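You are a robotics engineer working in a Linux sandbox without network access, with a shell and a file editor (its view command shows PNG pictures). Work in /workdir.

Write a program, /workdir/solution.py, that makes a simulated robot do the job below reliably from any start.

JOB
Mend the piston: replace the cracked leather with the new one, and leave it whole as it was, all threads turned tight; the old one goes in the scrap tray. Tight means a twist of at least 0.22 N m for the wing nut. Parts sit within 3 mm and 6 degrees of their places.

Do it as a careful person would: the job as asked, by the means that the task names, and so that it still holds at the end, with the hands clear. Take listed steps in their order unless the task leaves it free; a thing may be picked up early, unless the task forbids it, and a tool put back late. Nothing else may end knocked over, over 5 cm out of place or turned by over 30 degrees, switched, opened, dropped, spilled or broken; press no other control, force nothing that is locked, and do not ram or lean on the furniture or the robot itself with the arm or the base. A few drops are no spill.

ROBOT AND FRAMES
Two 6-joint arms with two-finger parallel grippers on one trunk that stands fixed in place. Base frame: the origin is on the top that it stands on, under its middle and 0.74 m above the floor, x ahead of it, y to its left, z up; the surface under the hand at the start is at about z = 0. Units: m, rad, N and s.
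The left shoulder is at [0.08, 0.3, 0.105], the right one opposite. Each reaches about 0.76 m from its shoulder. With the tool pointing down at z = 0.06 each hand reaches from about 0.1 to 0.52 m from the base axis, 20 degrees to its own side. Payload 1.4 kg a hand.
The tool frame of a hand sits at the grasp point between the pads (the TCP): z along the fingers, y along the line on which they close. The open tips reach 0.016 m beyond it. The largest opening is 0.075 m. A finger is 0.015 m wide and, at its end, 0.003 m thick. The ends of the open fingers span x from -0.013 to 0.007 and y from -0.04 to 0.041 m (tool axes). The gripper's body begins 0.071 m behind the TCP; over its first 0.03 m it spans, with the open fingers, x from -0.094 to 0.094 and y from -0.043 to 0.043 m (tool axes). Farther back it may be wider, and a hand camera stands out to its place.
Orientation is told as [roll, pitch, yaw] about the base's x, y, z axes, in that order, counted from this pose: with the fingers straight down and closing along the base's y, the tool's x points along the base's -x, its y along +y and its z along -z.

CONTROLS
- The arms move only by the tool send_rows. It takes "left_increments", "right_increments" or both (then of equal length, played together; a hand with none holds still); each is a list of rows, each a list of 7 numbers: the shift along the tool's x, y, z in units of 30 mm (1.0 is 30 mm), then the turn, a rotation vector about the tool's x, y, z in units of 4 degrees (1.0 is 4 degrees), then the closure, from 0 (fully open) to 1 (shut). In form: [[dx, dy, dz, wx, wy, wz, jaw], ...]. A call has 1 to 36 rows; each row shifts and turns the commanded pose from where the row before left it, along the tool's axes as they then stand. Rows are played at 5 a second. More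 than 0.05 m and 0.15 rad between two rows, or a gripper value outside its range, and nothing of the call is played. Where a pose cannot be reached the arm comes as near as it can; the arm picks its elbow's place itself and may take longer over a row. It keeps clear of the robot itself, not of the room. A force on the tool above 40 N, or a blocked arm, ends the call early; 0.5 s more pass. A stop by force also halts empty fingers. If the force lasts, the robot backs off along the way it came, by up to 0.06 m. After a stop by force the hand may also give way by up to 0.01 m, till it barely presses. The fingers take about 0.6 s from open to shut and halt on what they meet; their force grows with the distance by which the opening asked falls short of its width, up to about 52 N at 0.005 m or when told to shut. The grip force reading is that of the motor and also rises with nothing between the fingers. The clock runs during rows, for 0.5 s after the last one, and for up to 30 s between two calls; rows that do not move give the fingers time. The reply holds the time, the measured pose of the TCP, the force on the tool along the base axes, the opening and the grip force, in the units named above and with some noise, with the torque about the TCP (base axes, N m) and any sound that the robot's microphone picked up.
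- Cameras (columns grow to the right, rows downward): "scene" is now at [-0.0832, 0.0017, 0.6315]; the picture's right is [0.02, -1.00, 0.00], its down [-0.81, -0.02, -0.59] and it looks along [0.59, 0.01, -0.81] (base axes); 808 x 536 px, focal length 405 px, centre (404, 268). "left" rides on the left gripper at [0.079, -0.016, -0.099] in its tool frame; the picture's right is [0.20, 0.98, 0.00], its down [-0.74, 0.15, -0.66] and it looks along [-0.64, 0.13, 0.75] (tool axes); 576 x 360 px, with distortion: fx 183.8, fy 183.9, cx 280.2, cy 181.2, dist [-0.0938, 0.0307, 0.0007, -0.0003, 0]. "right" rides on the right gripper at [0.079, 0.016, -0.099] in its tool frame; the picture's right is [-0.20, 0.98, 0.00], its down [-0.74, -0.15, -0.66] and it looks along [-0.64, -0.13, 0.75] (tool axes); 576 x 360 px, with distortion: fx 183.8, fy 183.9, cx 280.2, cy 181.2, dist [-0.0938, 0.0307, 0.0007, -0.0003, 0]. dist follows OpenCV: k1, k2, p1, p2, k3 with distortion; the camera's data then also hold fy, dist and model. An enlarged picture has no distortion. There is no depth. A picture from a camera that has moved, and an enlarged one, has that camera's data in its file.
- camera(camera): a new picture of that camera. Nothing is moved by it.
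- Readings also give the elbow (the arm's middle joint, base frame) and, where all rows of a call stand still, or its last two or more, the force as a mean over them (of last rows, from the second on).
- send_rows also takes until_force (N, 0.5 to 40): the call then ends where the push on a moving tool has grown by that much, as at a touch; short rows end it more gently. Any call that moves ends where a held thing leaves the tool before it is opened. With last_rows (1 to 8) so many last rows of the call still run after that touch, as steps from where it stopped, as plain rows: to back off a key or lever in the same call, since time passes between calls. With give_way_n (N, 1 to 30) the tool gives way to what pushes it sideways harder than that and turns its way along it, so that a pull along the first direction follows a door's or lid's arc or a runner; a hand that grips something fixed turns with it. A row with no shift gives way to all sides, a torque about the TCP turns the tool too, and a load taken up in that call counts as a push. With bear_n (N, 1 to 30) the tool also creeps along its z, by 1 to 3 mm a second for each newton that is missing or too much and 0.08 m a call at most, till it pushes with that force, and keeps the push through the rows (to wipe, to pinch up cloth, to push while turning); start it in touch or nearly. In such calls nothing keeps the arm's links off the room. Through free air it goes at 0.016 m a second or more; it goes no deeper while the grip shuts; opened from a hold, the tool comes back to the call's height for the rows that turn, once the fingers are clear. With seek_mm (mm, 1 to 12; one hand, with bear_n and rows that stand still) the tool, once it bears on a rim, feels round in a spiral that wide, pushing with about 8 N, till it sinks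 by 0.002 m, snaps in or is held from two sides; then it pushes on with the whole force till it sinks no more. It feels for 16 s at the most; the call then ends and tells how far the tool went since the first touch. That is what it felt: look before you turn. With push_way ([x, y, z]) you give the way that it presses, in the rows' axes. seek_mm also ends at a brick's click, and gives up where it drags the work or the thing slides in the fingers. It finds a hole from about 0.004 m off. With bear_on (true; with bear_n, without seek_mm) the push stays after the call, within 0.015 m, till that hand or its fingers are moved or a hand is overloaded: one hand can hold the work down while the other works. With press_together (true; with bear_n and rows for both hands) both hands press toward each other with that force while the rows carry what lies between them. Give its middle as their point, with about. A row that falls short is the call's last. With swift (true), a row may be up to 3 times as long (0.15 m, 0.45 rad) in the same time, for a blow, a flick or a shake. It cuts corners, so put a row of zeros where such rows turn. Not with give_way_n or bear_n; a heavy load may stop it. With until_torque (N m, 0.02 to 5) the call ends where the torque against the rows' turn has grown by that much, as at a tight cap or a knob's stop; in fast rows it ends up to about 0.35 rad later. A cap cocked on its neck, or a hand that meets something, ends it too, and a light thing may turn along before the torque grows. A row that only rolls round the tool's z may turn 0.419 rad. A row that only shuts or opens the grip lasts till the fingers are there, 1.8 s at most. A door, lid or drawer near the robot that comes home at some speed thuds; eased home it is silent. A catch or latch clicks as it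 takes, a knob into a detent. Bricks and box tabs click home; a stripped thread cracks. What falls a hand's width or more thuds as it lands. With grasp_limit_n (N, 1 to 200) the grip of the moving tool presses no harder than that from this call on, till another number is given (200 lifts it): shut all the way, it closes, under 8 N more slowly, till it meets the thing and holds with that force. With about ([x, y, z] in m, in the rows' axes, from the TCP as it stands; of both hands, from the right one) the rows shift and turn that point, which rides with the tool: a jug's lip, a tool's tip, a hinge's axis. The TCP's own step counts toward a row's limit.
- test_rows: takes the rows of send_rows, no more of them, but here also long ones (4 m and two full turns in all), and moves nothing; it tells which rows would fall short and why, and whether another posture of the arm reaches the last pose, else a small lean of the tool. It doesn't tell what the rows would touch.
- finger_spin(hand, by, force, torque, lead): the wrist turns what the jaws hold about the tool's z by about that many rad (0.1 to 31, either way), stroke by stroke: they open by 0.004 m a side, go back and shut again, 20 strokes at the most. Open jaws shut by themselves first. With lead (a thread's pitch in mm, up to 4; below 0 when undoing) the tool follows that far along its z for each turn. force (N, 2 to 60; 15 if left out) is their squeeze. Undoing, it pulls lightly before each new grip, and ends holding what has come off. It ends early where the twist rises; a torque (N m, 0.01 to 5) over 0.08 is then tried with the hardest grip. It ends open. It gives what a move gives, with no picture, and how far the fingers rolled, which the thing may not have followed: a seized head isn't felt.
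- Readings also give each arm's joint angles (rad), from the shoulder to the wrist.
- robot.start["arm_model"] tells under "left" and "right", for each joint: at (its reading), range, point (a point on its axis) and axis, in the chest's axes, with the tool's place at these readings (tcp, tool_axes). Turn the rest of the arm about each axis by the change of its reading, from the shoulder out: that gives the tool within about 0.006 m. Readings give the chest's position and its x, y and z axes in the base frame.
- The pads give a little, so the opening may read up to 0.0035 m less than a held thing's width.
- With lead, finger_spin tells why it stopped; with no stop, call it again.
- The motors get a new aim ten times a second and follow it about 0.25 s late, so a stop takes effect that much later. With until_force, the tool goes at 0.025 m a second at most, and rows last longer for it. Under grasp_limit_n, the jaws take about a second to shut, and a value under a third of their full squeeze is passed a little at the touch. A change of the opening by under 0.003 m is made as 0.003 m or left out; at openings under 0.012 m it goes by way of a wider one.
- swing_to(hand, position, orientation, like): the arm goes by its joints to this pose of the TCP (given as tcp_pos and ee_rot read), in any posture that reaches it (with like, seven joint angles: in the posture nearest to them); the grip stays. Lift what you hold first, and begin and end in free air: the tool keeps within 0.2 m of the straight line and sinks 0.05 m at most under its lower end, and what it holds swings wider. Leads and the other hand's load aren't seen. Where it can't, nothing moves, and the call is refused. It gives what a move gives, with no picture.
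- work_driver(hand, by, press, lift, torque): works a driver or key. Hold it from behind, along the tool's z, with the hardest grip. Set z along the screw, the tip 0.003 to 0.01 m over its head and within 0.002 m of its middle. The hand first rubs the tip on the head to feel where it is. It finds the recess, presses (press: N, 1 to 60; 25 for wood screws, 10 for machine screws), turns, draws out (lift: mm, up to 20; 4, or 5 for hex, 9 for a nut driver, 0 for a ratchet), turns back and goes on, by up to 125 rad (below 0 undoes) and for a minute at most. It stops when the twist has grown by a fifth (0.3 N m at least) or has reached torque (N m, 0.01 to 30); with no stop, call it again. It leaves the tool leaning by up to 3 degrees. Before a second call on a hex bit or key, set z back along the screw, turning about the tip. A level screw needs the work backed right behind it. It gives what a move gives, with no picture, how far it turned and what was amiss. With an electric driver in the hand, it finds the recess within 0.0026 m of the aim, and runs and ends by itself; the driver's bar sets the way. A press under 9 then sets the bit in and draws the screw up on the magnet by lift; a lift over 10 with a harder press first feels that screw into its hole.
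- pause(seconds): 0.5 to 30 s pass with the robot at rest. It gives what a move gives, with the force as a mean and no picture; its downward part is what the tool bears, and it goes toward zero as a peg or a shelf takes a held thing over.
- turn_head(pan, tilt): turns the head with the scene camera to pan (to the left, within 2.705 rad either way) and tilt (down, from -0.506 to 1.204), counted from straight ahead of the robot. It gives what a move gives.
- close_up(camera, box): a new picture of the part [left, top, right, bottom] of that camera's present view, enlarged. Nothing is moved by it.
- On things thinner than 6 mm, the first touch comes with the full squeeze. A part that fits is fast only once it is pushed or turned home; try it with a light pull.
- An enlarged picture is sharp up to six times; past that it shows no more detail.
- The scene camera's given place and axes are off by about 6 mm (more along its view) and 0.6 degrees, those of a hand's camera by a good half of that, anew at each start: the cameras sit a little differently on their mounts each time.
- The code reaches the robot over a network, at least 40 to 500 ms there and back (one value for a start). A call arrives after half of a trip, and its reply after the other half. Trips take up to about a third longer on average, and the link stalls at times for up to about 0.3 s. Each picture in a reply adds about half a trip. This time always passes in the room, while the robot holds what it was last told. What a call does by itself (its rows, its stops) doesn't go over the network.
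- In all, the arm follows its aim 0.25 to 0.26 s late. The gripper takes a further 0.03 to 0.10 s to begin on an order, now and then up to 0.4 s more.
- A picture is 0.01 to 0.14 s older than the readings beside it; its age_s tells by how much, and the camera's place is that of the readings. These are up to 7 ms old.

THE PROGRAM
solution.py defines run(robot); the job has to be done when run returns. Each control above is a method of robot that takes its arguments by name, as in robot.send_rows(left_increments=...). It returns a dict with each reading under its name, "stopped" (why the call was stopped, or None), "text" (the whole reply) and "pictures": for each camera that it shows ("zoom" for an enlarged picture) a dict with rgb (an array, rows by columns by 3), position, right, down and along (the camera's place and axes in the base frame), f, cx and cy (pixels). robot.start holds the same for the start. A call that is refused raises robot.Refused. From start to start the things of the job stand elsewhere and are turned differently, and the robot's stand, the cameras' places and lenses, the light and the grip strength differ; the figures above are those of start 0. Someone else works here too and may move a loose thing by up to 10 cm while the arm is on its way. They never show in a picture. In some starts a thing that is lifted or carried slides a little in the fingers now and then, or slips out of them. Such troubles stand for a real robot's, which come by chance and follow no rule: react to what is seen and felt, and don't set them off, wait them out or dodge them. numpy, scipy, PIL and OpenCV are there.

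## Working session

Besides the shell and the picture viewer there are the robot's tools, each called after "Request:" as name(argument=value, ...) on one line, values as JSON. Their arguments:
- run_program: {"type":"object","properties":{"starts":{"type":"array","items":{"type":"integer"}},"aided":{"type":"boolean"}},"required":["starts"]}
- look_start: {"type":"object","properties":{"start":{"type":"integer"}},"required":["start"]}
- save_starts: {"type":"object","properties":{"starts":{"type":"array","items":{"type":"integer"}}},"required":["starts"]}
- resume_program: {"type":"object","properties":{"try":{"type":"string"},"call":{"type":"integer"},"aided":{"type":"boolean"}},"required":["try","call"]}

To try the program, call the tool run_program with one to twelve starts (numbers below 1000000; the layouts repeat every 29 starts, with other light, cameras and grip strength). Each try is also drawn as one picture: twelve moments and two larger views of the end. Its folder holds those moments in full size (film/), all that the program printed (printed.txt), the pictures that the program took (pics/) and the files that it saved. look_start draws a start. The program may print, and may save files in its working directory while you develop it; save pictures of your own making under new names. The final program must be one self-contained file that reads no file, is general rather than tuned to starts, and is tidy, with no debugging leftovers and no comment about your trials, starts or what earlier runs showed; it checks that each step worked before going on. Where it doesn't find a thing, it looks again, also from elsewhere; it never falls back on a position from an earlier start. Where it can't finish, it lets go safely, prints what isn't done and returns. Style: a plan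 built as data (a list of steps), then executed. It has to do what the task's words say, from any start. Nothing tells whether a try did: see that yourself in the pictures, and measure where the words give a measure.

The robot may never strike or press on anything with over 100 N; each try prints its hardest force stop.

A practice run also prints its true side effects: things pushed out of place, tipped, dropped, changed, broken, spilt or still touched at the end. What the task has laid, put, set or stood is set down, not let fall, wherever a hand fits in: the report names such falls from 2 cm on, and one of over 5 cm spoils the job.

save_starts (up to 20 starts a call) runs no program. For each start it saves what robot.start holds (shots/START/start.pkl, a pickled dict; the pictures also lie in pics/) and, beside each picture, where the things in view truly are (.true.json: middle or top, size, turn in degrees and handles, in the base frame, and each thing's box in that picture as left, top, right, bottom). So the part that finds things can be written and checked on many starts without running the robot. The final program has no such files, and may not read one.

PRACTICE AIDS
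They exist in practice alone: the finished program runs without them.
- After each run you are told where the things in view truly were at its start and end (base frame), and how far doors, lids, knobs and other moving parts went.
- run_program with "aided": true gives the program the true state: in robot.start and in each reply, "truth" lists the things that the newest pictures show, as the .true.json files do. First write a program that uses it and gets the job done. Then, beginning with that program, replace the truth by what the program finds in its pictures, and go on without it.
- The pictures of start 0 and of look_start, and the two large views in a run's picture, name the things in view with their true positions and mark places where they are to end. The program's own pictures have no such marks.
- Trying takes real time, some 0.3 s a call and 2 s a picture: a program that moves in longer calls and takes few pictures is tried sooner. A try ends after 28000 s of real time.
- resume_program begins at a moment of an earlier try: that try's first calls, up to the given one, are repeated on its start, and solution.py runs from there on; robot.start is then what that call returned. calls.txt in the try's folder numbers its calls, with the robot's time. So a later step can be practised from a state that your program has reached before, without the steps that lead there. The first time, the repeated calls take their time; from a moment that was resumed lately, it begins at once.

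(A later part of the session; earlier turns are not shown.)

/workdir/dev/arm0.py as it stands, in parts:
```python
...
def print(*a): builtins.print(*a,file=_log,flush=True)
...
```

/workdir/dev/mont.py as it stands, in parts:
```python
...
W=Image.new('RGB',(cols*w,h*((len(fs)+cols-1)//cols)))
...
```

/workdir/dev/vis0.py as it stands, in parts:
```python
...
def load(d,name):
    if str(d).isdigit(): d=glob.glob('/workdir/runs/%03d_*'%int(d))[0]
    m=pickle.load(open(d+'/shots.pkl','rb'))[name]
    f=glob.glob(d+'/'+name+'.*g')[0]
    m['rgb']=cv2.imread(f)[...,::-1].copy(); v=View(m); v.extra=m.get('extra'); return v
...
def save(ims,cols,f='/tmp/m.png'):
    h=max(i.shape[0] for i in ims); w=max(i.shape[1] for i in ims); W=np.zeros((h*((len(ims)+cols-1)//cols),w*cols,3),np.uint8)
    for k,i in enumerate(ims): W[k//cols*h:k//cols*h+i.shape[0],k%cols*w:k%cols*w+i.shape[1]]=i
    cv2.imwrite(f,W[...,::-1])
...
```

```bash
cd /workdir/dev; cat c3_parts.py c4_arm.py dbg.py ecommon.py resume.py b.sh last.sh
```

```text
# ---------------------------------------------------------------- the things

@dataclass(frozen=True)
class Part:
    name: str
    profile: tuple      # (radius, height) in mm, around its section
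    seat: float         # height of its foot on the rod
    width: float        # what the fingers close on
    tips: float         # height of the fingertips over its foot when it is held
    wing: tuple = None

    @property
    def height(self):
        return max(z for _, z in self.wing or self.profile) * MM

    @property
    def radius(self):
        return max(r for r, _ in self.wing or self.profile) * MM

    @property
    def shape(self):
        return shape_of(self)


CUP = ((5.5, 0), (26.5, 0), (28.5, 5), (28.5, 15), (25.5, 15), (25.5, 5), (24, 3), (5.5, 3))
OLD = Part("cracked leather", CUP, 0.066, 0.057, 0.004)
NEW = Part("new leather", CUP, 0.066, 0.057, 0.004)
SEAT = Part("brass valve seat", ((5.5, 0), (23, 0), (23, 6), (15, 6), (15, 22.5), (24, 22.5), (24, 30), (5.5, 30)),
            0.069, 0.048, 0.019)
DISC = Part("red valve disc", ((5.5, 0), (22, 0), (22, 8), (21, 9), (5.5, 9)), 0.099, 0.044, 0.003)
WEIGHT = Part("iron valve weight", ((5.5, 0), (20.5, 0), (20.5, 8), (14, 14), (14, 21), (13, 22), (5.5, 22)),
              0.108, 0.028, 0.014)
COLLAR = Part("steel collar", ((5.5, 0), (10.5, 0), (10.5, 12), (5.5, 12)), 0.130, 0.021, 0.003)
NUT = Part("wing nut", ((5.25, 0), (12, 0), (9.5, 13), (5.25, 13)), 0.142, 0.023, 0.003,
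           wing=((11.3, 4), (24, 11.5), (25, 22), (18.5, 24), (9.5, 13)))

ROD_TOP = 0.153
ROD = ((0, 57), (24, 57), (24, 66), (5, 66), (5, 150), (4, 153), (0, 153))
TIP = 0.014
FINGERS = Shape(lines=[[(6.1, s * 45.4, -13), (7.4, s * 39.1, 12.3), (7.4, s * 37.5, 12.3), (-4.2, s * 37.7, 13.7),
                        (-16, s * 37.5, -0.4)] for s in (-1, 1)], step=0.4)


@lru_cache(None)
def shape_of(part):
    return Shape([part.profile], part.wing, step=min(1.2, part.radius / MM / 16))


@lru_cache(None)
def piston_with(parts):
    """The rod with these parts on it, without the nut's wings."""
    return Shape([ROD] + [np.array(part.profile) + [0, part.seat / MM] for part in parts])


# ---------------------------------------------------------------- moving

class Arm:
    """One arm with its gripper and hand camera. All poses are in the frame of its own readings."""
    JOINTS = [0, 1, 3, 4, 5, 6]
    FRICTION = np.array([5, 11, 11, 9, 8, 6]) * 1e-3    # how far each joint trails its command, rad
    OPEN = 0.075

    def __init__(self, robot, side):
        self.robot, self.side = robot, side
        start = robot.start
        model, chest = start["arm_model"][side], np.array(start["chest position"])
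        self.rest, self.range = np.array(model["at"])[self.JOINTS], np.array(model["range"])[self.JOINTS]
        self.pivots, self.axes = np.array(model["point"])[self.JOINTS] + chest, unit(np.array(model["axis"])[self.JOINTS])
        self.rest_pose = Pose(model["tcp"] + chest, Rotation.from_matrix(np.array(model["tool_axes"]).T).as_matrix())
        self.base = self.pivots[0] * [1, 1, 0]
        self.read(start)
        self.command = self.pose
        self.closure = 0.0
        self.bias = np.zeros(6)
        self.lens = View(start["pictures"][side])
        self.mount = self.pose.inverse() @ self.lens.camera
        self.mount_error = np.zeros(3)

    def read(self, reply):
        side = self.side
        self.pose = Pose(reply[f"{side}_tcp_pos"], Rotation.from_euler("xyz", reply[f"{side}_ee_rot"]).as_matrix() @ TOOL_DOWN)
        self.joints = self.solve(self.pose, np.array(reply[f"{side}_joint angles"])[self.JOINTS])
        self.force = np.array(reply[f"{side}_contact_force"])
        self.torque = np.array(reply[f"{side}_wrist_torque"])
        self.gap = reply[f"{side}_finger_gap"]
        self.reply = reply

    def forward(self, joints):
        """The tool's pose at these joint angles, and its Jacobian."""
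        frame, pivots, axes = Pose(), [], []
        for pivot, axis, turn in zip(self.pivots, self.axes, Rotation.from_rotvec(self.axes * (joints - self.rest)[:, None]).as_matrix()):
            pivots.append(frame(pivot))
            axes.append(frame.R @ axis)
            frame = frame @ Pose(pivot - turn @ pivot, turn)
        pose = frame @ self.rest_pose
        return pose, np.c_[np.cross(axes, pose.p - np.array(pivots)), axes].T

    def solve(self, pose, joints):
        """The joint angles for a pose, near the given ones; NaN where there are none."""
        for _ in range(30):
            now, jacobian = self.forward(joints)
            error = np.r_[pose.p - now.p, rotvec(pose.R @ now.R.T)]
            if norm(error) < 1e-5:
                return joints
            step = np.linalg.solve(jacobian.T @ jacobian + 1e-6 * np.eye(6), jacobian.T @ error)
            joints = joints + step / max(1, abs(step).max() / 0.4)
        return joints * np.nan

    def slack(self, pose):
        """How far the joint that is nearest to its end stays from it at this pose."""
        joints = self.solve(pose, self.rest)
        return -1.0 if np.isnan(joints).any() else float(np.minimum(joints - self.range[:, 0], self.range[:, 1] - joints).min())

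    def within_reach(self, pose, point=(0, 0, 0.005)):
        """The pose, leant outward about a point of the tool as far as the wrist needs it."""
        about = pose(point)
        axis = unit(np.cross(about - self.base, Z))
        for lean in np.arange(0, 25, 0.5) * DEG:
            leant = pose.turned(rotation(axis * lean), about)
            if self.slack(leant) > 0.02:
                return leant
        raise Trouble("a pose is out of reach")

    def bearing(self, point):
        return float(np.arctan2(*(point - self.base)[1::-1]))

    def play(self, commands, **options):
        """Play commanded poses as rows; tells whether they ran to their end."""
        rows = []
        for command in commands:
            start = self.command
            n = int(max(norm(command.p - start.p) / 0.048, norm(rotvec(start.R.T @ command.R)) / 0.148)) + 1
            for share in np.arange(1, n + 1) / n:
                step = self.command.inverse() @ start.toward(command, share)
                rows.append([float(v) for v in (*step.p / 0.03, *rotvec(step.R) / (4 * DEG), self.closure)])
                self.command = start.toward(command, share)
        for first in range(0, len(rows), 36):
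            self.read(self.robot.send_rows(**{f"{self.side}_increments": rows[first:first + 36]}, **options))
            if self.reply["stopped"] or "out of reach" in self.reply["text"]:
                self.command = self.pose
                return False
        return True

    def follow(self, path, still=1, **options):
        """Go through the poses, leading each joint by its friction."""
        commands, joints = [], self.joints
        for pose in path:
            before, joints = joints, self.solve(pose, joints)
            if np.isnan(joints).any():
                raise Trouble("a pose is out of reach")
            lead = self.bias + self.FRICTION * np.clip((joints - before) / 1e-3, -1, 1)
            commands.append(self.forward(np.clip(joints + lead, self.range[:, 0] + 0.002, self.range[:, 1] - 0.002))[0])
        return self.play(commands + commands[-1:] * still, **options)

    def line(self, *goals, step=0.02, turn=0.11):
        """Poses along straight lines through the goals; wide turns go the way the joints allow."""
        path, start, joints = [], self.pose, self.joints
        for goal in goals:
            end = self.solve(goal, self.rest)
            if np.isnan(end).any():
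                raise Trouble("a pose is out of reach")
            turning = abs(end - joints)[[0, 5]].sum() + norm(rotvec(start.R.T @ goal.R)) / 2
            n = int(max(norm(goal.p - start.p) / step, min(turning, 1.3 * norm(end - joints)) / turn)) + 1
            for share in np.arange(1, n + 1) / n:
                pose = start.toward(goal, share)
                if turning > 1:
                    pose.R = self.forward(joints + (end - joints) * share)[0].R
                path.append(pose)
            start, joints = goal, end
        return path

    def move(self, *goals, step=0.02, **options):
        return self.follow(self.line(*goals, step=step), **options)

    def settle(self, goal, point=(0, 0, TIP), tolerance=0.5 * MM, rounds=8):
        """Work the joints against their friction till the point (tool frame) is where the goal has it."""
        target = self.solve(goal, self.joints)
        for _ in range(rounds):
            if norm(self.pose(point) - goal(point)) < tolerance and norm(rotvec(self.pose.R.T @ goal.R)) < 0.5 * DEG:
                return True
            error = target - self.joints
            way = np.sign(error) * (abs(error) > 0.6e-3)
            lead = self.solve(self.command, self.joints) - self.joints
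            taken_up = np.maximum((lead - self.bias) * way + 0.7e-3, 0.7 * self.FRICTION)
            lead = np.where(way == 0, self.bias + 0.7 * (lead - self.bias), self.bias + way * taken_up + error)
            self.play([self.forward(np.clip(self.joints + lead, self.range[:, 0] + 0.002, self.range[:, 1] - 0.002))[0]] * 2)
        return False

    def grip(self, gap, **options):
        self.closure = float(np.clip(1 - gap / self.OPEN, 0, 1))
        self.play([self.command] * 2, **options)

    def zoom(self, points):
        """An enlarged picture of the hand camera that holds these points."""
        self.lens.camera = self.pose @ self.mount.shifted(self.mount_error)
        return enlarge(self.robot, self.side, self.lens, points, self.pose.R @ self.mount_error)


def enlarge(robot, camera, whole, points, shift=0.0):
    pixels = np.clip(whole.project(points), 0, whole.size)
    low, high = pixels.min(0), pixels.max(0)
    half = whole.size / 2 * np.clip(((high - low) / whole.size).max(), 1 / 6, 0.9)
    middle = np.clip((low + high) / 2, half, whole.size - half)
    box = [int(round(v)) for v in (*(middle - half), *(middle + half))]
    return View(robot.close_up(camera=camera, box=box)["pictures"]["zoom"], shift)


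def around(pose, radius, low, high):
    """Points on a cylinder about the pose's axis."""
    t = np.arange(12) * np.pi / 6
    return pose(np.array([(radius * np.cos(a), radius * np.sin(a), z) for a in t for z in (low, high)]))


def hand_axes(heading, tilt, up=Z):
    """Tool axes with the fingers down, leaning toward the heading, and the camera behind them."""
    return swing(Z, up) @ rotation(Z * heading) @ rotation(-Y * tilt) @ TOOL_DOWN




# ======== development only
import builtins, pickle, time, traceback
np.set_printoptions(precision=2,suppress=True,linewidth=200)
_log=open('log.txt','w'); SHOTS={}; _n=[0]; _t0=time.time()
def log(*a): builtins.print(*a,file=_log,flush=True)
def keep(name,v,fits=(),extra=None):
    name='%03d_%s'%(_n[0],name.replace(' ','_')); _n[0]+=1
    cv2.imwrite(name+'.png',v.rgb[...,::-1])
    SHOTS[name]=dict(position=v.camera.p,right=v.camera.R[:,0],down=v.camera.R[:,1],along=v.camera.R[:,2],f=v.f,cx=v.centre[0]+.5,cy=v.centre[1]+.5,dist=list(v.dist),extra=extra,poses=[(p.p,p.R) for s,p in fits])
    pickle.dump(SHOTS,open('shots.pkl','wb'))
    im=(255*(v.rgb/255.)**.7).astype(np.uint8)
    for s,p in fits:
        for u in v.outline(s,p)[1][::2]: im[int(round(u[1])),int(round(u[0]))]=(0,255,0); im[int(round(u[1]))+1,int(round(u[0]))]=(0,255,0)
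    cv2.imwrite('o'+name+'.jpg',im[...,::-1]); return name
def show(a,t='',goal=None):
    g='' if goal is None else 'err %s %s'%((a.pose.p-goal.p)*1e3,rotvec(a.pose.R@goal.R.T)/DEG)
    extra=[l for l in a.reply['text'].split('\n') if not l.startswith(('t:','left_','right_','chest','head','left joints','right joints'))]
    log(t,'t',a.reply['t'],'p',(a.pose.p*1e3).round(1),g,'F',a.force,'T',a.torque,'gap',round(a.gap*1e3,1),a.reply[a.side+'_gripper_force'],a.reply['stopped'] or '',*extra)
def truth(reply,name):
    return next((t for t in reply.get('truth',[]) if t['name']==name),None)
def rel(a,b):
    d=a.inverse()@b; return 'd %s ax %s'%(d.p*1e3,d.axis[:2]/DEG)
def calibrate(a):
    v=a.zoom(a.pose(np.array([[x,y,z] for x in (-.015,.015) for y in (-.05,.05) for z in (-.01,.025)])))
    q,f=locate(v,FINGERS,[a.pose],.012,.012,tilt=.001)
    keep('fingers',v,[(FINGERS,f)]); log('fingers',q,rel(a.pose,f),rotvec(a.pose.R.T@f.R)/DEG)
    a.mount_error=a.pose.R.T@(a.pose([0,0,.012])-f([0,0,.012]))
def look_rod(a,rod,parts,reach=.006,low=.055):
    sh=piston_with(parts); v=a.zoom(np.vstack([around(rod,.03+reach,low-reach,.1),around(rod,.015+reach,.1,.156+reach)]))
    q,f=locate(v,sh,[rod],reach,reach); n=keep('rod',v,[(sh,f)]); log(n,round(q,2),rel(rod.raised(.15),f.raised(.15))); return f
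def look_part(a,part,guess,reach=.005,yaws=(0,)):
    v=a.zoom(around(guess,part.radius+reach,-reach,part.height+reach))
    q,f=locate(v,part.shape,[guess@Pose(R=rotation(Z*y)) for y in yaws],reach,reach); n=keep(part.name,v,[(part.shape,f)])
    log(n,round(q,2),rel(guess,f),'yaw',round(np.arctan2(f.R[1,0],f.R[0,0])/DEG,1),truth(a.reply,part.name)); return f

def resumed(robot):
    st=dict(robot.pause(seconds=.5)); st['arm_model']={'left': {'at': [0.00855, 0.43197, 0.00017, 1.31388, 1.41424, 1.56434, 0.0096], 'range': [[-2.58309, 3.01942], [-1.53589, 2.05949], [0.0, 0.0], [0.03491, 3.05433], [-1.53589, 1.53589], [0.03491, 3.10669], [-2.05949, 2.05949]], 'point': [[0.06, 0.3, -0.0409], [0.08, 0.2998, 0.0], [0.08, 0.2998, 0.0], [0.1905, 0.2989, 0.2398], [0.4422, 0.2967, 0.2562], [0.4803, 0.2964, 0.1815], [0.4402, 0.2965, 0.1469]], 'axis': [[0.0, 0.0, -1.0], [0.0085, 1.0, 0.0], [0.0, 0.0, 0.0], [0.0085, 1.0, 0.0], [0.0085, 1.0, 0.0], [0.9998, -0.0085, -0.0185], [0.0186, 0.0063, 0.9998]], 'slides': [False, False, False, False, False, False, False], 'tcp': [0.3938, 0.2957, 0.0167], 'tool_axes': [[-0.9998, -0.001, 0.0186], [-0.0011, 1.0, -0.0062], [-0.0186, -0.0063, -0.9998]]}, 'right': {'at': [0.00768, 0.44436, 0.0, 1.28491, 1.42855, 1.56382, 0.01414], 'range': [[-2.58309, 3.01942], [-1.53589, 2.05949], [0.0, 0.0], [0.03491, 3.05433], [-1.53589, 1.53589], [0.03491, 3.10669], [-2.05949, 2.05949]], 'point': [[0.06, -0.3, -0.0409], [0.08, -0.2998, 0.0], [0.08, -0.2998, 0.0], [0.1935, -0.2989, 0.2384], [0.4449, -0.297, 0.259], [0.4832, -0.2967, 0.1844], [0.4431, -0.2968, 0.1497]], 'axis': [[0.0, 0.0, 1.0], [-0.0077, 1.0, 0.0], [0.0, 0.0, 0.0], [-0.0077, 1.0, 0.0], [-0.0077, 1.0, 0.0], [-0.9998, -0.0077, 0.0162], [-0.0163, 0.0069, -0.9998]], 'slides': [False, False, False, False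, False, False, False], 'tcp': [0.397, -0.2956, 0.0195], 'tool_axes': [[-0.9998, 0.0064, 0.0163], [0.0065, 1.0, 0.0068], [-0.0163, 0.0069, -0.9998]]}}
    st['pictures']={c:robot.camera(camera=c)['pictures'][c] for c in ('left','right','scene')}
    robot.start=st
#!/bin/bash
cd /workdir/dev; cat c[1-4]_*.py dbg.py "$@" > ../solution.py; python3 -m py_compile ../solution.py
#!/bin/bash
n=$(ls -d /workdir/runs/* | tail -1 | xargs basename | cut -c1-3); for d in /workdir/runs/${n}_*; do echo "== $d"; cat $d/log.txt; done
```

```bash
cd /workdir/dev; cat e6.py; echo ------; cat e7.py; echo -----; cat mont.py
```

```text
def run(robot):
    a=Arm(robot,'left'); P=np.array(truth(robot.start,'wing nut')['centre'])*[1,1,0]
    a.move(Pose([.3,.36,.15],hand_axes(0,0))); calibrate(a)
    az=a.bearing(P); parts=(OLD,SEAT,DISC,WEIGHT,COLLAR)
    a.move(Pose([.3,.3,.21],hand_axes(0,15*DEG)),Pose(P+Z*.205,hand_axes(az,15*DEG)))
    rod=look_rod(a,Pose(P),parts+(NUT,),.025)
    nut=look_part(a,NUT,rod.raised(.142),yaws=np.arange(0,180,10)*DEG)
    def at(rod,roll,z): return a.within_reach(Pose(rod([0,0,z]),hand_axes(az+roll,0,rod.axis)))
    rods={}
    for roll in (0,90,-90):
        g=at(rod,roll*DEG,.16)
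        a.move(g); show(a,'roll %d'%roll,g); 
        pass
        rods[roll]=look_rod(a,rod,parts+(NUT,))
    def axis(roll):
        c,s=np.cos(roll),np.sin(roll); tip={k:v([0,0,.15]) for k,v in rods.items()}
        p=(tip[90]+tip[-90])/2*(1-c)+tip[0]*c+(tip[90]-tip[-90])/2*s
        return Pose(p,rods[0].R).raised(-.15)
    def pose(roll,z): return at(axis(roll),roll,z)
    def arc(r0,r1,z0,z1,step=.14):
        n=int(abs(r1-r0)/step)+1; return [pose(r0+(r1-r0)*(i+1)/n,z0+(z1-z0)*(i+1)/n) for i in range(n)]
    roll=wrap(np.arctan2(nut.R[1,0],nut.R[0,0])-az,np.pi); foot=.142; here=-90*DEG
    for k in range(20):
        z=foot+.012
        a.follow(arc(here,roll,z,z)); show(a,'ready',pose(roll,z))
        a.grip(0,grasp_limit_n=200 if k==0 else 15); show(a,'grip')
        if k==0:
            for i in range(0):
                a.follow(arc(roll,roll+.04,z,z,.02)); roll+=.04; show(a,'  break',pose(roll,z))
        a.follow(arc(roll,90*DEG,z,z+.0007)); here=90*DEG; show(a,'turned',pose(here,z))
        z0=a.pose.p[2]; a.play([a.command.shifted(Z*.008)]*2); show(a,'pull %.1f'%((a.pose.p[2]-z0)*1e3))
        free=a.pose.p[2]-z0>.004
        r=look_rod(a,axis(here),parts)
        n=look_part(a,NUT,Pose(r([0,0,foot+free*.005]),a.pose.R@TOOL_DOWN),yaws=np.arange(-40,41,10)*DEG)
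        foot=r.inverse()(n.p)[2]; log('k',k,'foot',round(foot*1e3,2),'in hand',rel(a.pose,n))
        if free: break
        a.play([a.command.shifted(-Z*.008)]); a.grip(.075)
        roll=-90*DEG+wrap(np.arctan2(n.R[1,0],n.R[0,0])-az-here,np.pi)
    held=a.pose.inverse()@n
    a.move(a.within_reach(a.pose.shifted(Z*.03)),step=.005); show(a,'up')
    def park(part,held,spot):
        goal=Pose(spot,rotation(Z*a.bearing(np.array(spot))))@held.inverse()
        top=a.within_reach(Pose([*goal.p[:2],a.pose.p[2]],goal.R))
        a.move(top,goal.shifted(Z*.025)); show(a,'over',goal.shifted(Z*.025))
        f=look_part(a,part,a.pose@held,.004); log('in hand',rel(a.pose,f))
        a.move(goal.shifted(-Z*.02),step=.003,until_force=4); show(a,'touch',goal)
        f=look_part(a,part,a.pose@held,.004); 
        a.grip(.075); f=look_part(a,part,f,.004); log('table in tool frame',rel(a.pose,f))
        for i in range(2):
            a.move(a.pose.shifted(-Z*.02),step=.003,until_force=4); show(a,'tips down')
        f=look_part(a,part,f,.004); log('tips on table',rel(a.pose,f),'depth',(f.axis@(a.pose.p-f.p))*1e3,'tilt',angle(-f.axis,a.pose.axis)/DEG)
        a.move(a.pose.shifted(Z*.04)); 
        keep('parked',a.zoom(around(f,part.radius+.006,-.005,part.height+.005)))
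        a.move(a.within_reach(Pose([*a.pose.p[:2],.2],a.pose.R)))
    if abs(wrap(np.arctan2(n.R[1,0],n.R[0,0])-az-here))>1.5: held=held@Pose(R=rotation(Z*np.pi))
    park(NUT,held,[.33,.30,0])
    parts=list(parts); spots=[[.3,.38,0],[.39,.39,0],[.26,.46,0],[.35,.49,0],[.37,-.1,.004]]
    for part,spot in zip(parts[::-1],spots):
        tilt=20*DEG
        def hand(rod,z): 
            R=hand_axes(az,tilt,rod.axis); return Pose(rod([0,0,z])-R@[.0015,0,.013],R)
        a.move(hand(rod,.18)); rod=look_rod(a,rod,tuple(parts),.01)
        keep('tip',a.zoom(around(rod,.014,.135,.16)))
        g=hand(rod,part.seat+part.tips+.004); a.move(g); r=look_rod(a,rod,tuple(parts))
        g=hand(r,part.seat+part.tips); a.move(g); a.settle(g,rounds=2); show(a,'at '+part.name,g)
        a.grip(0,grasp_limit_n=25); show(a,'grip')
        held=a.pose.inverse()@Pose(r([0,0,part.seat]),swing(Z,r.axis)@rotation(Z*az))
        for z in (.01,.16-part.seat-.015,.16-part.seat+.015):
            g=hand(r,part.seat+part.tips+z); a.move(g,step=.005); show(a,'lift',g)
        parts.pop(); f=look_part(a,part,a.pose@held); held=a.pose.inverse()@f; log('held',rel(a.pose,f))
        if part is OLD: break
        park(part,held,spot)
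    look_rod(a,rod,())
------
def run(robot):
    resumed(robot)
    a=Arm(robot,'left'); a.mount_error=np.array([-.0035,-.0007,.0015]); b=Arm(robot,'right')
    az=a.bearing(np.array([.29,.15,0]))
    def t(r): log([(x['name'][:5],x['centre'],x['yaw'],x['tilt']) for x in r['truth'] if x['name'] in (SEAT.name,OLD.name)])
    def side(n):
        v=b.zoom(around(Pose([.29,.15,.02]),.045,.055,.12)); keep(n,v); t(robot.close_up(camera='scene',box=[260,240,395,330]))
    azb=b.bearing(np.array([.29,.15,0]))
    b.move(Pose([.3,-.1,.2],hand_axes(.7,40*DEG)),Pose([.245,.05,.13],hand_axes(azb,50*DEG)))
    side('before'); g=a.pose
    a.grip(0,grasp_limit_n=25); show(a,'grip'); side('grip')
    for z in (.005,.012,.03):
        a.move(g.shifted(Z*z),step=.002); show(a,'lift'); side('lift')
    a.read(robot.pause(seconds=5)); side('wait')
    a.move(g.shifted(Z*.03).turned(rotation(Z*.5),g.p)); side('turn')
-----
import sys,glob,os
from PIL import Image,ImageDraw
# usage: mont.py cols width dir names...
cols=int(sys.argv[1]); w=int(sys.argv[2]); d=sys.argv[3]
if d=='last': d=sorted(glob.glob('/workdir/runs/*'))[-1]
elif d.isdigit(): d=glob.glob('/workdir/runs/%03d_*'%int(d))[0]
fs=[]
for n in sys.argv[4:]: fs+=sorted(glob.glob(os.path.join(d,n if '.' in n else n+'.png')) or glob.glob(os.path.join(d,n+'.jpg')))
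h=w*2//3
W=Image.new('RGB',(cols*w,h*((len(fs)+cols-1)//cols)))
for i,f in enumerate(fs):
    m=Image.open(f).convert('RGB'); s=min(w/m.width,h/m.height); m=m.resize((int(m.width*s),int(m.height*s)),Image.LANCZOS)
    ImageDraw.Draw(m).text((2,2),os.path.basename(f)[:-4],fill=(255,255,0)); W.paste(m,(i%cols*w,i//cols*h))
W.save('/tmp/m.png')
```

View /workdir/start0/pics/000_scene.png

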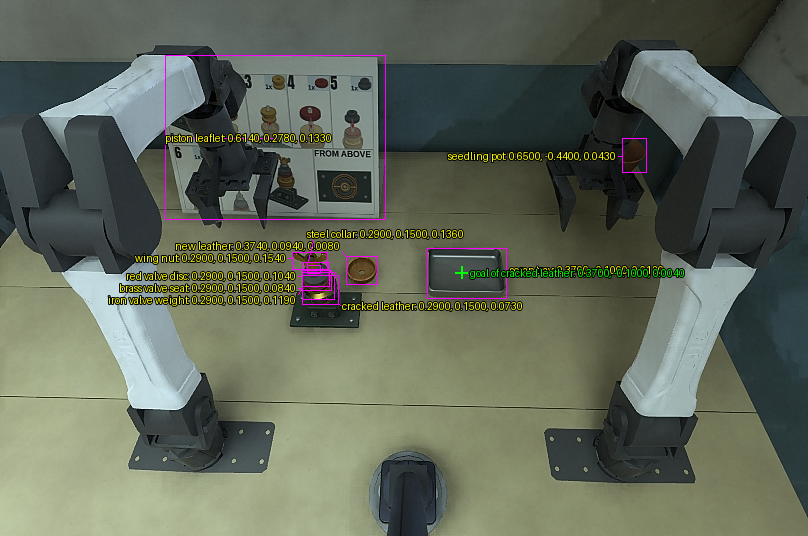

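```bash
cd /workdir; ls runs/012_start0 | grep -v '^o' | tr '\n' ' '; echo; ls runs/013_start0; cat dev/vis0.py | head -130; cat dev/g2.py; nproc; free -g
```

```text
000_fingers.png 001_rod.png 002_wing_nut.png 003_rod.png 004_rod.png 005_rod.png 006_rod.png 007_wing_nut.png 008_rod.png 009_wing_nut.png 010_rod.png 011_wing_nut.png 012_rod.png 013_wing_nut.png 014_rod.png 015_wing_nut.png 016_rod.png 017_wing_nut.png 018_rod.png 019_wing_nut.png 020_rod.png 021_wing_nut.png 022_rod.png 023_wing_nut.png 024_rod.png 025_wing_nut.png 026_rod.png 027_wing_nut.png 028_rod.png 029_wing_nut.png 030_rod.png 031_wing_nut.png 032_rod.png 033_wing_nut.png 034_rod.png 035_wing_nut.png 036_rod.png 037_wing_nut.png 038_rod.png 039_wing_nut.png 040_rod.png 041_wing_nut.png 042_wing_nut.png 043_wing_nut.png 044_wing_nut.png 045_wing_nut.png 046_parked.png 047_rod.png 048_tip.png 049_rod.png 050_steel_collar.png 051_steel_collar.png 052_steel_collar.png 053_steel_collar.png 054_steel_collar.png 055_parked.png 056_rod.png 057_tip.png 058_rod.png 059_iron_valve_weight.png 060_iron_valve_weight.png 061_iron_valve_weight.png 062_iron_valve_weight.png 063_iron_valve_weight.png 064_parked.png 065_rod.png 066_tip.png 067_rod.png 068_red_valve_disc.png 069_red_valve_disc.png 070_red_valve_disc.png 071_red_valve_disc.png 072_red_valve_disc.png 073_parked.png 074_rod.png 075_tip.png 076_rod.png 077_brass_valve_seat.png 078_brass_valve_seat.png 079_brass_valve_seat.png 080_brass_valve_seat.png 081_brass_valve_seat.png 082_parked.png 083_rod.png 084_tip.png 085_rod.png 086_cracked_leather.png 087_rod.png calls.txt film film.png log.txt pics printed.txt shots.pkl solution.py 
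000_before.png
001_grip.png
002_lift.png
003_lift.png
004_lift.png
005_wait.png
006_turn.png
calls.txt
film
film.png
log.txt
o000_before.jpg
o001_grip.jpg
o002_lift.jpg
o003_lift.jpg
o004_lift.jpg
o005_wait.jpg
o006_turn.jpg
pics
printed.txt
shots.pkl
solution.py
import numpy as np, cv2, pickle, glob, os
from scipy.spatial.transform import Rotation as Rot
from scipy.optimize import least_squares
def rv(v): return Rot.from_rotvec(v).as_matrix()
def unit(v): return v/np.linalg.norm(v,axis=-1,keepdims=True)
class View:
    def __init__(s,pic):
        s.rgb=np.asarray(pic['rgb']); s.pos=np.array(pic['position'],float)
        s.A=Rot.from_matrix(np.array([pic['right'],pic['down'],pic['along']],float)).as_matrix()
        s.f=pic['f']; s.c=np.array([pic['cx'],pic['cy']])-.5; s.dist=pic.get('dist'); s.h,s.w=s.rgb.shape[:2]
        s.img=cv2.GaussianBlur(np.sqrt(s.rgb.astype(np.float32)+4),(0,0),.8)
    def project(s,P):
        v=(P-s.pos)@s.A.T; x=v[...,:2]/np.maximum(v[...,2:],1e-3)
        if s.dist is not None:
            r2=np.minimum((x**2).sum(-1,keepdims=True),6); x=x*(1+s.dist[0]*r2+s.dist[1]*r2**2)
        return s.c+s.f*x
    def sample(s,uv):
        uv=uv.astype(np.float32)
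        return cv2.remap(s.img,uv[...,0],uv[...,1],cv2.INTER_LINEAR,borderMode=cv2.BORDER_REPLICATE)
def load(d,name):
    if str(d).isdigit(): d=glob.glob('/workdir/runs/%03d_*'%int(d))[0]
    m=pickle.load(open(d+'/shots.pkl','rb'))[name]
    f=glob.glob(d+'/'+name+'.*g')[0]
    m['rgb']=cv2.imread(f)[...,::-1].copy(); v=View(m); v.extra=m.get('extra'); return v
def raster(profiles):
    m=np.zeros((2000,400),np.uint8)
    for p in profiles: cv2.fillPoly(m,[np.round((np.array(p)+[0,10])*10).astype(np.int32)],1)
    m=np.hstack([m[:,::-1],m]); return cv2.erode(m,np.ones((5,5),np.uint8))[:,400:]
def hidden(P,C,m):
    t=np.r_[np.arange(.5,12,.5),np.arange(12,90,1.)]
    Q=P[:,None]+unit(C-P)[:,None]*t[:,None]
    r=np.clip((np.hypot(Q[...,0],Q[...,1])*10).astype(int),0,399); z=np.clip(((Q[...,2]+10)*10).astype(int),0,1999)
    return m[z,r].any(1)
def samples(profiles,C,step=1.5):
    """edge samples as (profile, vertex, share toward next vertex, angle, is_circle); mm"""
    S=[]; D=np.hypot(C[0],C[1]); a0=np.arctan2(C[1],C[0])
    for k,p in enumerate(profiles):
        p=np.array(p,float); n=len(p)
        for i in range(n):
            (r0,z0),(r1,z1)=p[i],p[(i+1)%n]
            if r0>0:
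                m=max(24,int(2*np.pi*r0/step)); S+=[(k,i,0,a0+2*np.pi*j/m,1) for j in range(m)]
            if abs(z1-z0)>1.2 and r0>0:
                c=(r0+(r1-r0)/(z1-z0)*(C[2]-z0))/D
                if abs(c)<1:
                    m=max(1,int(np.hypot(z1-z0,r1-r0)/step*1.5))
                    S+=[(k,i,(j+.5)/m,a0+sg*np.arccos(c),0) for j in range(m) for sg in (1,-1)]
    return np.array(S)
def points(profiles,S):
    off=np.cumsum([0]+[len(p) for p in profiles]); V=np.vstack(profiles).astype(float); N=np.vstack([np.roll(p,-1,0) for p in profiles])
    i=(off[S[:,0].astype(int)]+S[:,1]).astype(int); d=N[i]-V[i]; rz=V[i]+d*S[:,2:3]; c,s=np.cos(S[:,3]),np.sin(S[:,3])
    P=np.c_[rz[:,0]*c,rz[:,0]*s,rz[:,1]]
    T=np.where(S[:,4:5]>0,np.c_[-s,c,0*c],unit(np.c_[d[:,0]*c,d[:,0]*s,d[:,1]]+1e-9))
    return P,T
def visible(profiles,view,p,R,m=None,step=1.5):
    C=R.T@(view.pos-p)*1e3; S=samples(profiles,C,step); P,T=points(profiles,S)
    ok=~hidden(P,C,raster(profiles) if m is None else m); uv=view.project(p+P@R.T/1e3)
    ok&=(uv>4).all(1)&(uv<[view.w-5,view.h-5]).all(1)
    return S[ok]
def image_edges(view,P,T,p,R):
    uv=view.project(p+P@R.T/1e3); t=unit(view.project(p+(P+T*.1)@R.T/1e3)-uv); return uv,np.c_[-t[:,1],t[:,0]]
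def match(view,uv,n,L):
    s=np.arange(-np.ceil(2*L)-1,np.ceil(2*L)+1.1,.5); t=np.c_[n[:,1],-n[:,0]]
    I=sum(view.sample(uv[:,None]+n[:,None]*s[:,None]+t[:,None]*k) for k in (-2,0,2))/3
    g=np.linalg.norm(I[:,2:]-I[:,:-2],axis=2); s=s[1:-1]
    pk=(g[:,1:-1]>=g[:,2:])&(g[:,1:-1]>g[:,:-2]); sc=np.where(pk,g[:,1:-1]/(g[:,1:-1]+.4)*np.exp(-.5*(s[1:-1]/L)**2),0)
    j=sc.argmax(1)+1; i=np.arange(len(j)); a,b,c=g[i,j-1],g[i,j],g[i,j+1]
    d=s[j]+.5*np.clip(.5*(a-c)/np.minimum(a-2*b+c,-1e-6),-.5,.5)
    return d,np.where(sc.max(1)>0,np.clip((b-.1)/.3,0,1),0)
def oriented(view,sigma):
    I=cv2.GaussianBlur(view.img,(0,0),.7); gx=cv2.Sobel(I,cv2.CV_32F,1,0)/8; gy=cv2.Sobel(I,cv2.CV_32F,0,1)/8
    xx,yy,xy=(gx*gx).sum(2),(gy*gy).sum(2),(gx*gy).sum(2); e=xx+yy+.2**2
    return cv2.GaussianBlur(np.dstack([(xx-yy)/e,2*xy/e]),(0,0),sigma)
def search(view,profiles,p,R,reach=.025,depths=(-.012,-.006,0,.006,.012)):
    O=oriented(view,2.); best=(-9,p); S=visible(profiles,view,p,R); P,T=points(profiles,S); mid=p+R@P.mean(0)/1e3
    ray=unit(mid-view.pos); z=(mid-view.pos)@view.A[2]; W=int(reach*view.f/z)
    O=cv2.copyMakeBorder(O,W,W,W,W,cv2.BORDER_CONSTANT,value=0)
    for d in depths:
        uv,n=image_edges(view,P,T,p+ray*d,R); K=np.zeros((view.h,view.w,2),np.float32); ij=np.round(uv).astype(int)
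        ok=(ij>=0).all(1)&(ij<[view.w,view.h]).all(1)
        np.add.at(K,(ij[ok,1],ij[ok,0]),np.c_[n[:,0]**2-n[:,1]**2,2*n[:,0]*n[:,1]][ok])
        sc=cv2.matchTemplate(O,K,cv2.TM_CCORR)/len(P); y,x=np.unravel_index(sc.argmax(),sc.shape)
        if sc.max()>best[0]: best=(sc.max(),p+ray*d+(view.A[0]*(x-W)+view.A[1]*(y-W))*(z+d)/view.f)
    return best
def refine(view,profiles,p,R,Ls=(8,6,4,3,2,1.5,1.5)):
    m=raster(profiles)
    for L in Ls:
        S=visible(profiles,view,p,R,m); P,T=points(profiles,S); uv,n=image_edges(view,P,T,p,R); d,w=match(view,uv,n,L)
        X=p+P@R.T/1e3; mid=X.mean(0)
        J=np.array([((view.project(X+e*1e-5)-uv)*n).sum(1)/1e-5 for e in np.eye(3)]).T
        J=np.c_[J,np.cross(X-mid,J)@R[:,:2]]; x=np.zeros(5)
        for _ in range(5):
            ww=w/(1+((d-J@x)/(L/2))**2); x=np.linalg.solve(J.T@(J*ww[:,None])+np.diag([1e4]*3+[100]*2),J.T@(ww*d))
        Q=rv(R[:,:2]@x[3:]); p=mid+Q@(p-mid)+x[:3]; R=Q@R
    return p,R,(w*(abs(d)<1)).mean()
def draw(view,profiles,p,R,k=2):
    im=cv2.resize((255*(view.rgb/255.)**.7).astype(np.uint8),None,fx=k,fy=k,interpolation=cv2.INTER_CUBIC)
    P,T=points(profiles,visible(profiles,view,p,R))
    for u in view.project(p+P@R.T/1e3): cv2.circle(im,tuple(np.round((u+.5)*k-.5).astype(int)),1,(0,255,0),-1)
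    return im
def save(ims,cols,f='/tmp/m.png'):
    h=max(i.shape[0] for i in ims); w=max(i.shape[1] for i in ims); W=np.zeros((h*((len(ims)+cols-1)//cols),w*cols,3),np.uint8)
    for k,i in enumerate(ims): W[k//cols*h:k//cols*h+i.shape[0],k%cols*w:k%cols*w+i.shape[1]]=i
    cv2.imwrite(f,W[...,::-1])
def bundle(groups,par,free,Ls=(5,4,3,2,2,1.5,1.5,1.2,1.2)):
    """groups: list of dict(views,model(par)->profiles,p,R)"""
    for L in Ls:
        obs=[]
        for g in groups:
            pr=g['model'](par); m=raster(pr)
            for v in g['views']:
                S=visible(pr,v,g['p'],g['R'],m,1.); P,T=points(pr,S); uv,n=image_edges(v,P,T,g['p'],g['R']); d,w=match(v,uv,n,L)
                obs.append((g,v,S,uv+n*d[:,None],n,np.sqrt(w)))
        def state(x):
            q=dict(par); q.update({k:par[k]+x[i] for i,k in enumerate(free)}); out={}
            for j,g in enumerate(groups):
                y=x[len(free)+5*j:][:5]; out[id(g)]=(g['p']+y[:3]/1e3,g['R']@rv([y[3]/100,y[4]/100,0]),g['model'](q))
            return q,out
        def f(x):
            q,o=state(x); r=[x*.3]
            for g,v,S,u,n,w in obs:
                p,R,pr=o[id(g)]; r.append(((v.project(p+points(pr,S)[0]@R.T/1e3)-u)*n).sum(1)*w)
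            return np.concatenate(r)
        x=least_squares(f,np.zeros(len(free)+5*len(groups)),loss='cauchy',f_scale=L/2.5,max_nfev=6).x
        q,o=state(x); par.update(q)
        for g in groups: g['p'],g['R']=o[id(g)][:2]
    return par
from vis0 import *
np.set_printoptions(precision=2,suppress=True,linewidth=150)
par=dict(fz=58,fr=24,lr0=26.5,lz1=75,lr1=28.2,lr2=28.5,lri=25.5,lz=81,sr0=23,sz0=75,sn=15,sz1=91,sr=24,dr=22,dc=1,dcr=1,wr=20.5,wz0=116,wr1=13.5,wz1=121,wc=1,wcr=1,cr=10.5,nr=12,nz0=146,nr0=12,nr1=10,nz=157,nh=5.5,d0=99,w0=108,c0=130,n0=142)
def model(q):
    globals().update(q)
    return [[(0,fz),(fr,fz),(fr,66),(0,66)],
 [(5.5,66),(lr0,66),(lr2,lz),(lri,lz),(24,69),(5.5,69)],
 [(5.5,69),(sr0,69),(sr0,sz0),(sn,sz0),(sn,sz1),(sr,sz1),(sr,d0),(5.5,d0)],
 [(5.5,d0),(dr,d0),(dr,w0-dc),(dr-dcr,w0),(5.5,w0)],
 [(5.5,w0),(wr,w0),(wr,wz0),(wr1,wz1),(wr1,c0-wc),(wr1-wcr,c0),(5.5,c0)],
 [(5.5,c0),(cr,c0),(cr,n0),(5.5,n0)],
 [(nh,n0),(nr,n0),(nr0,nz0),(nr1,nz),(nh,nz)]]
G=[]
for ns in (['l1'],['l5','l3','l4'],['r3','r2','r1'],['s1']):
    vs=[load(5,n) for n in ns]; v=vs[0]; R=np.eye(3)
    sc,p=search(v,model(par),np.array([.29,.15,0]),R,depths=np.arange(-.024,.025,.004)); p,R,q=refine(v,model(par),p,R)
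    G.append(dict(views=vs,model=model,p=p,R=R))
bundle(G,par,[k for k in par if k not in('sr','n0')],(8,8,6,5,4,3,2,2,1.5,1.5))
print({k:round(float(v),2) for k,v in par.items()})
for g in G: print((g['p']+g['R'][:,2]*.15-[.29,.15,.15])*1e3,np.degrees(g['R'][:2,2]))
save([draw(v,model(par),g['p'],g['R'],1.5) for g in G[1:3] for v in g['views'][1:]],2)
2
               total        used        free      shared  buff/cache   available
Mem:               3           0           3           0           0           3
Swap:              0           0           0
```

```bash
cd /workdir/dev; python3 mont.py 3 600 12 066_tip 075_tip 084_tip 073_parked 082_parked 083_rod 077_brass_valve_seat 055_parked 046_parked; cat /workdir/runs/012_start0/calls.txt | sed -n '246,262p' | cut -c1-200
```

```text
246 541.6 s send_rows
247 541.9 s close_up
248 543.5 s send_rows
249 544.6 s send_rows
250 545.9 s send_rows
251 548.2 s send_rows
252 549.9 s send_rows
253 553.7 s send_rows
254 556.3 s send_rows
255 556.6 s close_up
256 562.9 s send_rows
257 563.1 s close_up
258 565.7 s send_rows
259 566.0 s close_up
260 567.7 s send_rows
261 568.0 s close_up
262 571.0 s send_rows
```

View /tmp/m.png

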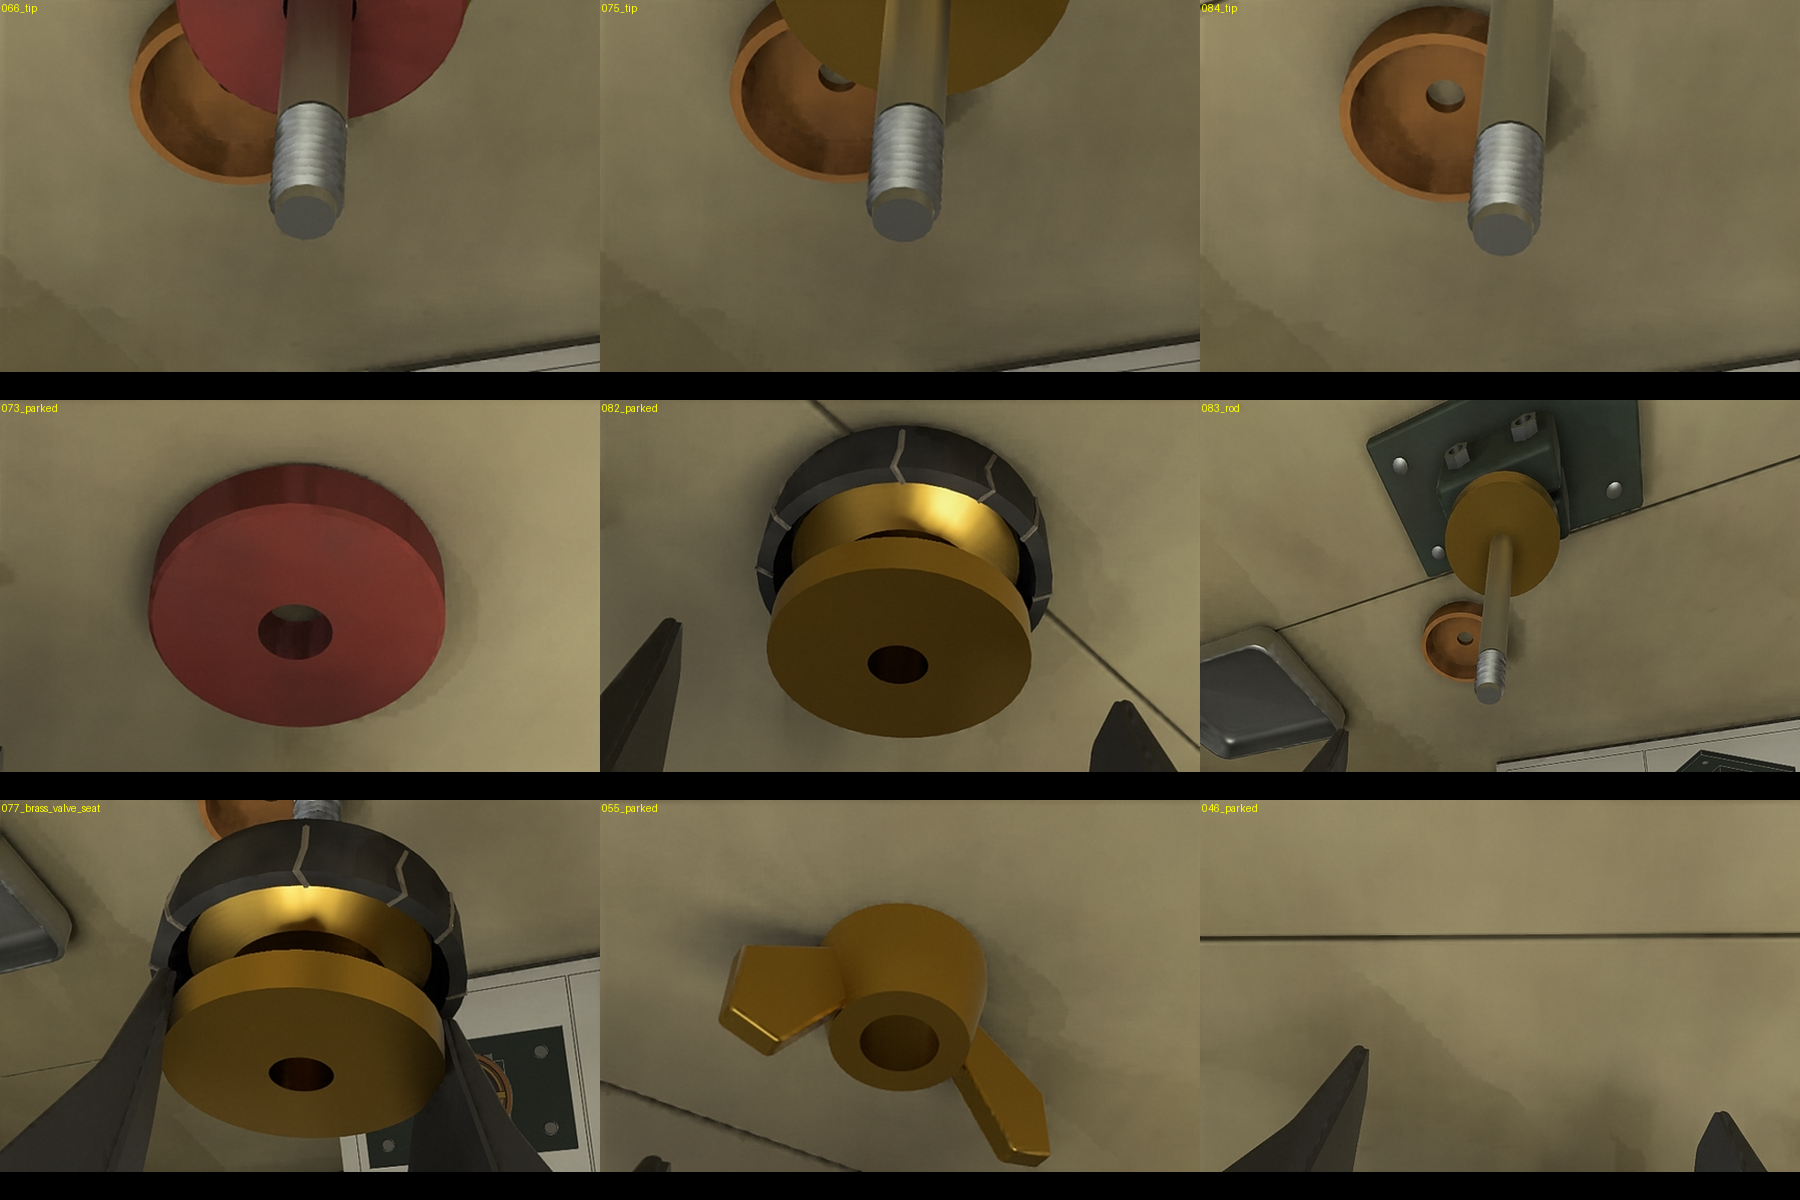

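```bash
cd /workdir/dev; python3 mont.py 3 600 13 000_before 003_lift 004_lift; cp /tmp/m.png /tmp/m1.png; python3 mont.py 3 600 12 064_parked 057_tip 085_rod; python3 -c "
from PIL import Image
a=Image.open('/tmp/m1.png');b=Image.open('/tmp/m.png');W=Image.new('RGB',(1800,800));W.paste(a,(0,0));W.paste(b,(0,400));W.save('/tmp/m.png')"; cat /workdir/shots/0/pics/000_scene.true.json | python3 -c "
import json,sys
d=json.load(sys.stdin)
for t in (d if isinstance(d,list) else d.get('things',d)): print(t)"
```

```text
{'name': 'new leather', 'centre': [0.374, 0.094, 0.008], 'size': [0.057, 0.057, 0.015], 'yaw': -98.0, 'tilt': 0, 'foot_top_z': [0.0, 0.015], 'box': [346, 256, 377, 284]}
{'name': 'brass valve seat', 'centre': [0.29, 0.15, 0.084], 'size': [0.048, 0.048, 0.03], 'yaw': -90.0, 'tilt': 0, 'foot_top_z': [0.069, 0.099], 'box': [302, 272, 334, 299]}
{'name': 'red valve disc', 'centre': [0.29, 0.15, 0.104], 'size': [0.044, 0.044, 0.009], 'yaw': -90.0, 'tilt': 0, 'foot_top_z': [0.099, 0.108], 'box': [302, 270, 331, 290]}
{'name': 'iron valve weight', 'centre': [0.29, 0.15, 0.119], 'size': [0.041, 0.041, 0.022], 'yaw': -90.0, 'tilt': 0, 'foot_top_z': [0.108, 0.13], 'box': [302, 262, 329, 286]}
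{'name': 'steel collar', 'centre': [0.29, 0.15, 0.136], 'size': [0.021, 0.021, 0.012], 'yaw': -90.0, 'tilt': 0, 'foot_top_z': [0.13, 0.142], 'box': [307, 265, 320, 273]}
{'name': 'wing nut', 'centre': [0.29, 0.15, 0.154], 'size': [0.05, 0.024, 0.024], 'yaw': -90.0, 'tilt': 0, 'foot_top_z': [0.142, 0.166], 'box': [292, 252, 327, 269]}
{'name': 'cracked leather', 'centre': [0.29, 0.15, 0.073], 'size': [0.057, 0.057, 0.015], 'yaw': -90.0, 'tilt': 0, 'foot_top_z': [0.066, 0.081], 'box': [302, 275, 338, 304]}
{'name': 'scrap', 'top': [0.37, -0.1, 0.004], 'size': [0.134, 0.094], 'yaw': -90.0}
{'name': 'piston leaflet', 'centre': [0.614, 0.278, 0.133], 'size': [0.42, 0.193, 0.265], 'yaw': -91.0, 'tilt': 0, 'foot_top_z': [0.0, 0.265], 'box': [165, 55, 385, 219]}
{'name': 'scrap tray', 'centre': [0.37, -0.1, 0.012], 'size': [0.14, 0.1, 0.024], 'yaw': -90.0, 'tilt': 0, 'foot_top_z': [0.0, 0.024], 'box': [427, 248, 506, 298]}
{'name': 'seedling pot', 'centre': [0.65, -0.44, 0.043], 'size': [0.1, 0.1, 0.086], 'yaw': 0.0, 'tilt': 0, 'foot_top_z': [0.0, 0.086], 'box': [622, 138, 646, 172]}
```

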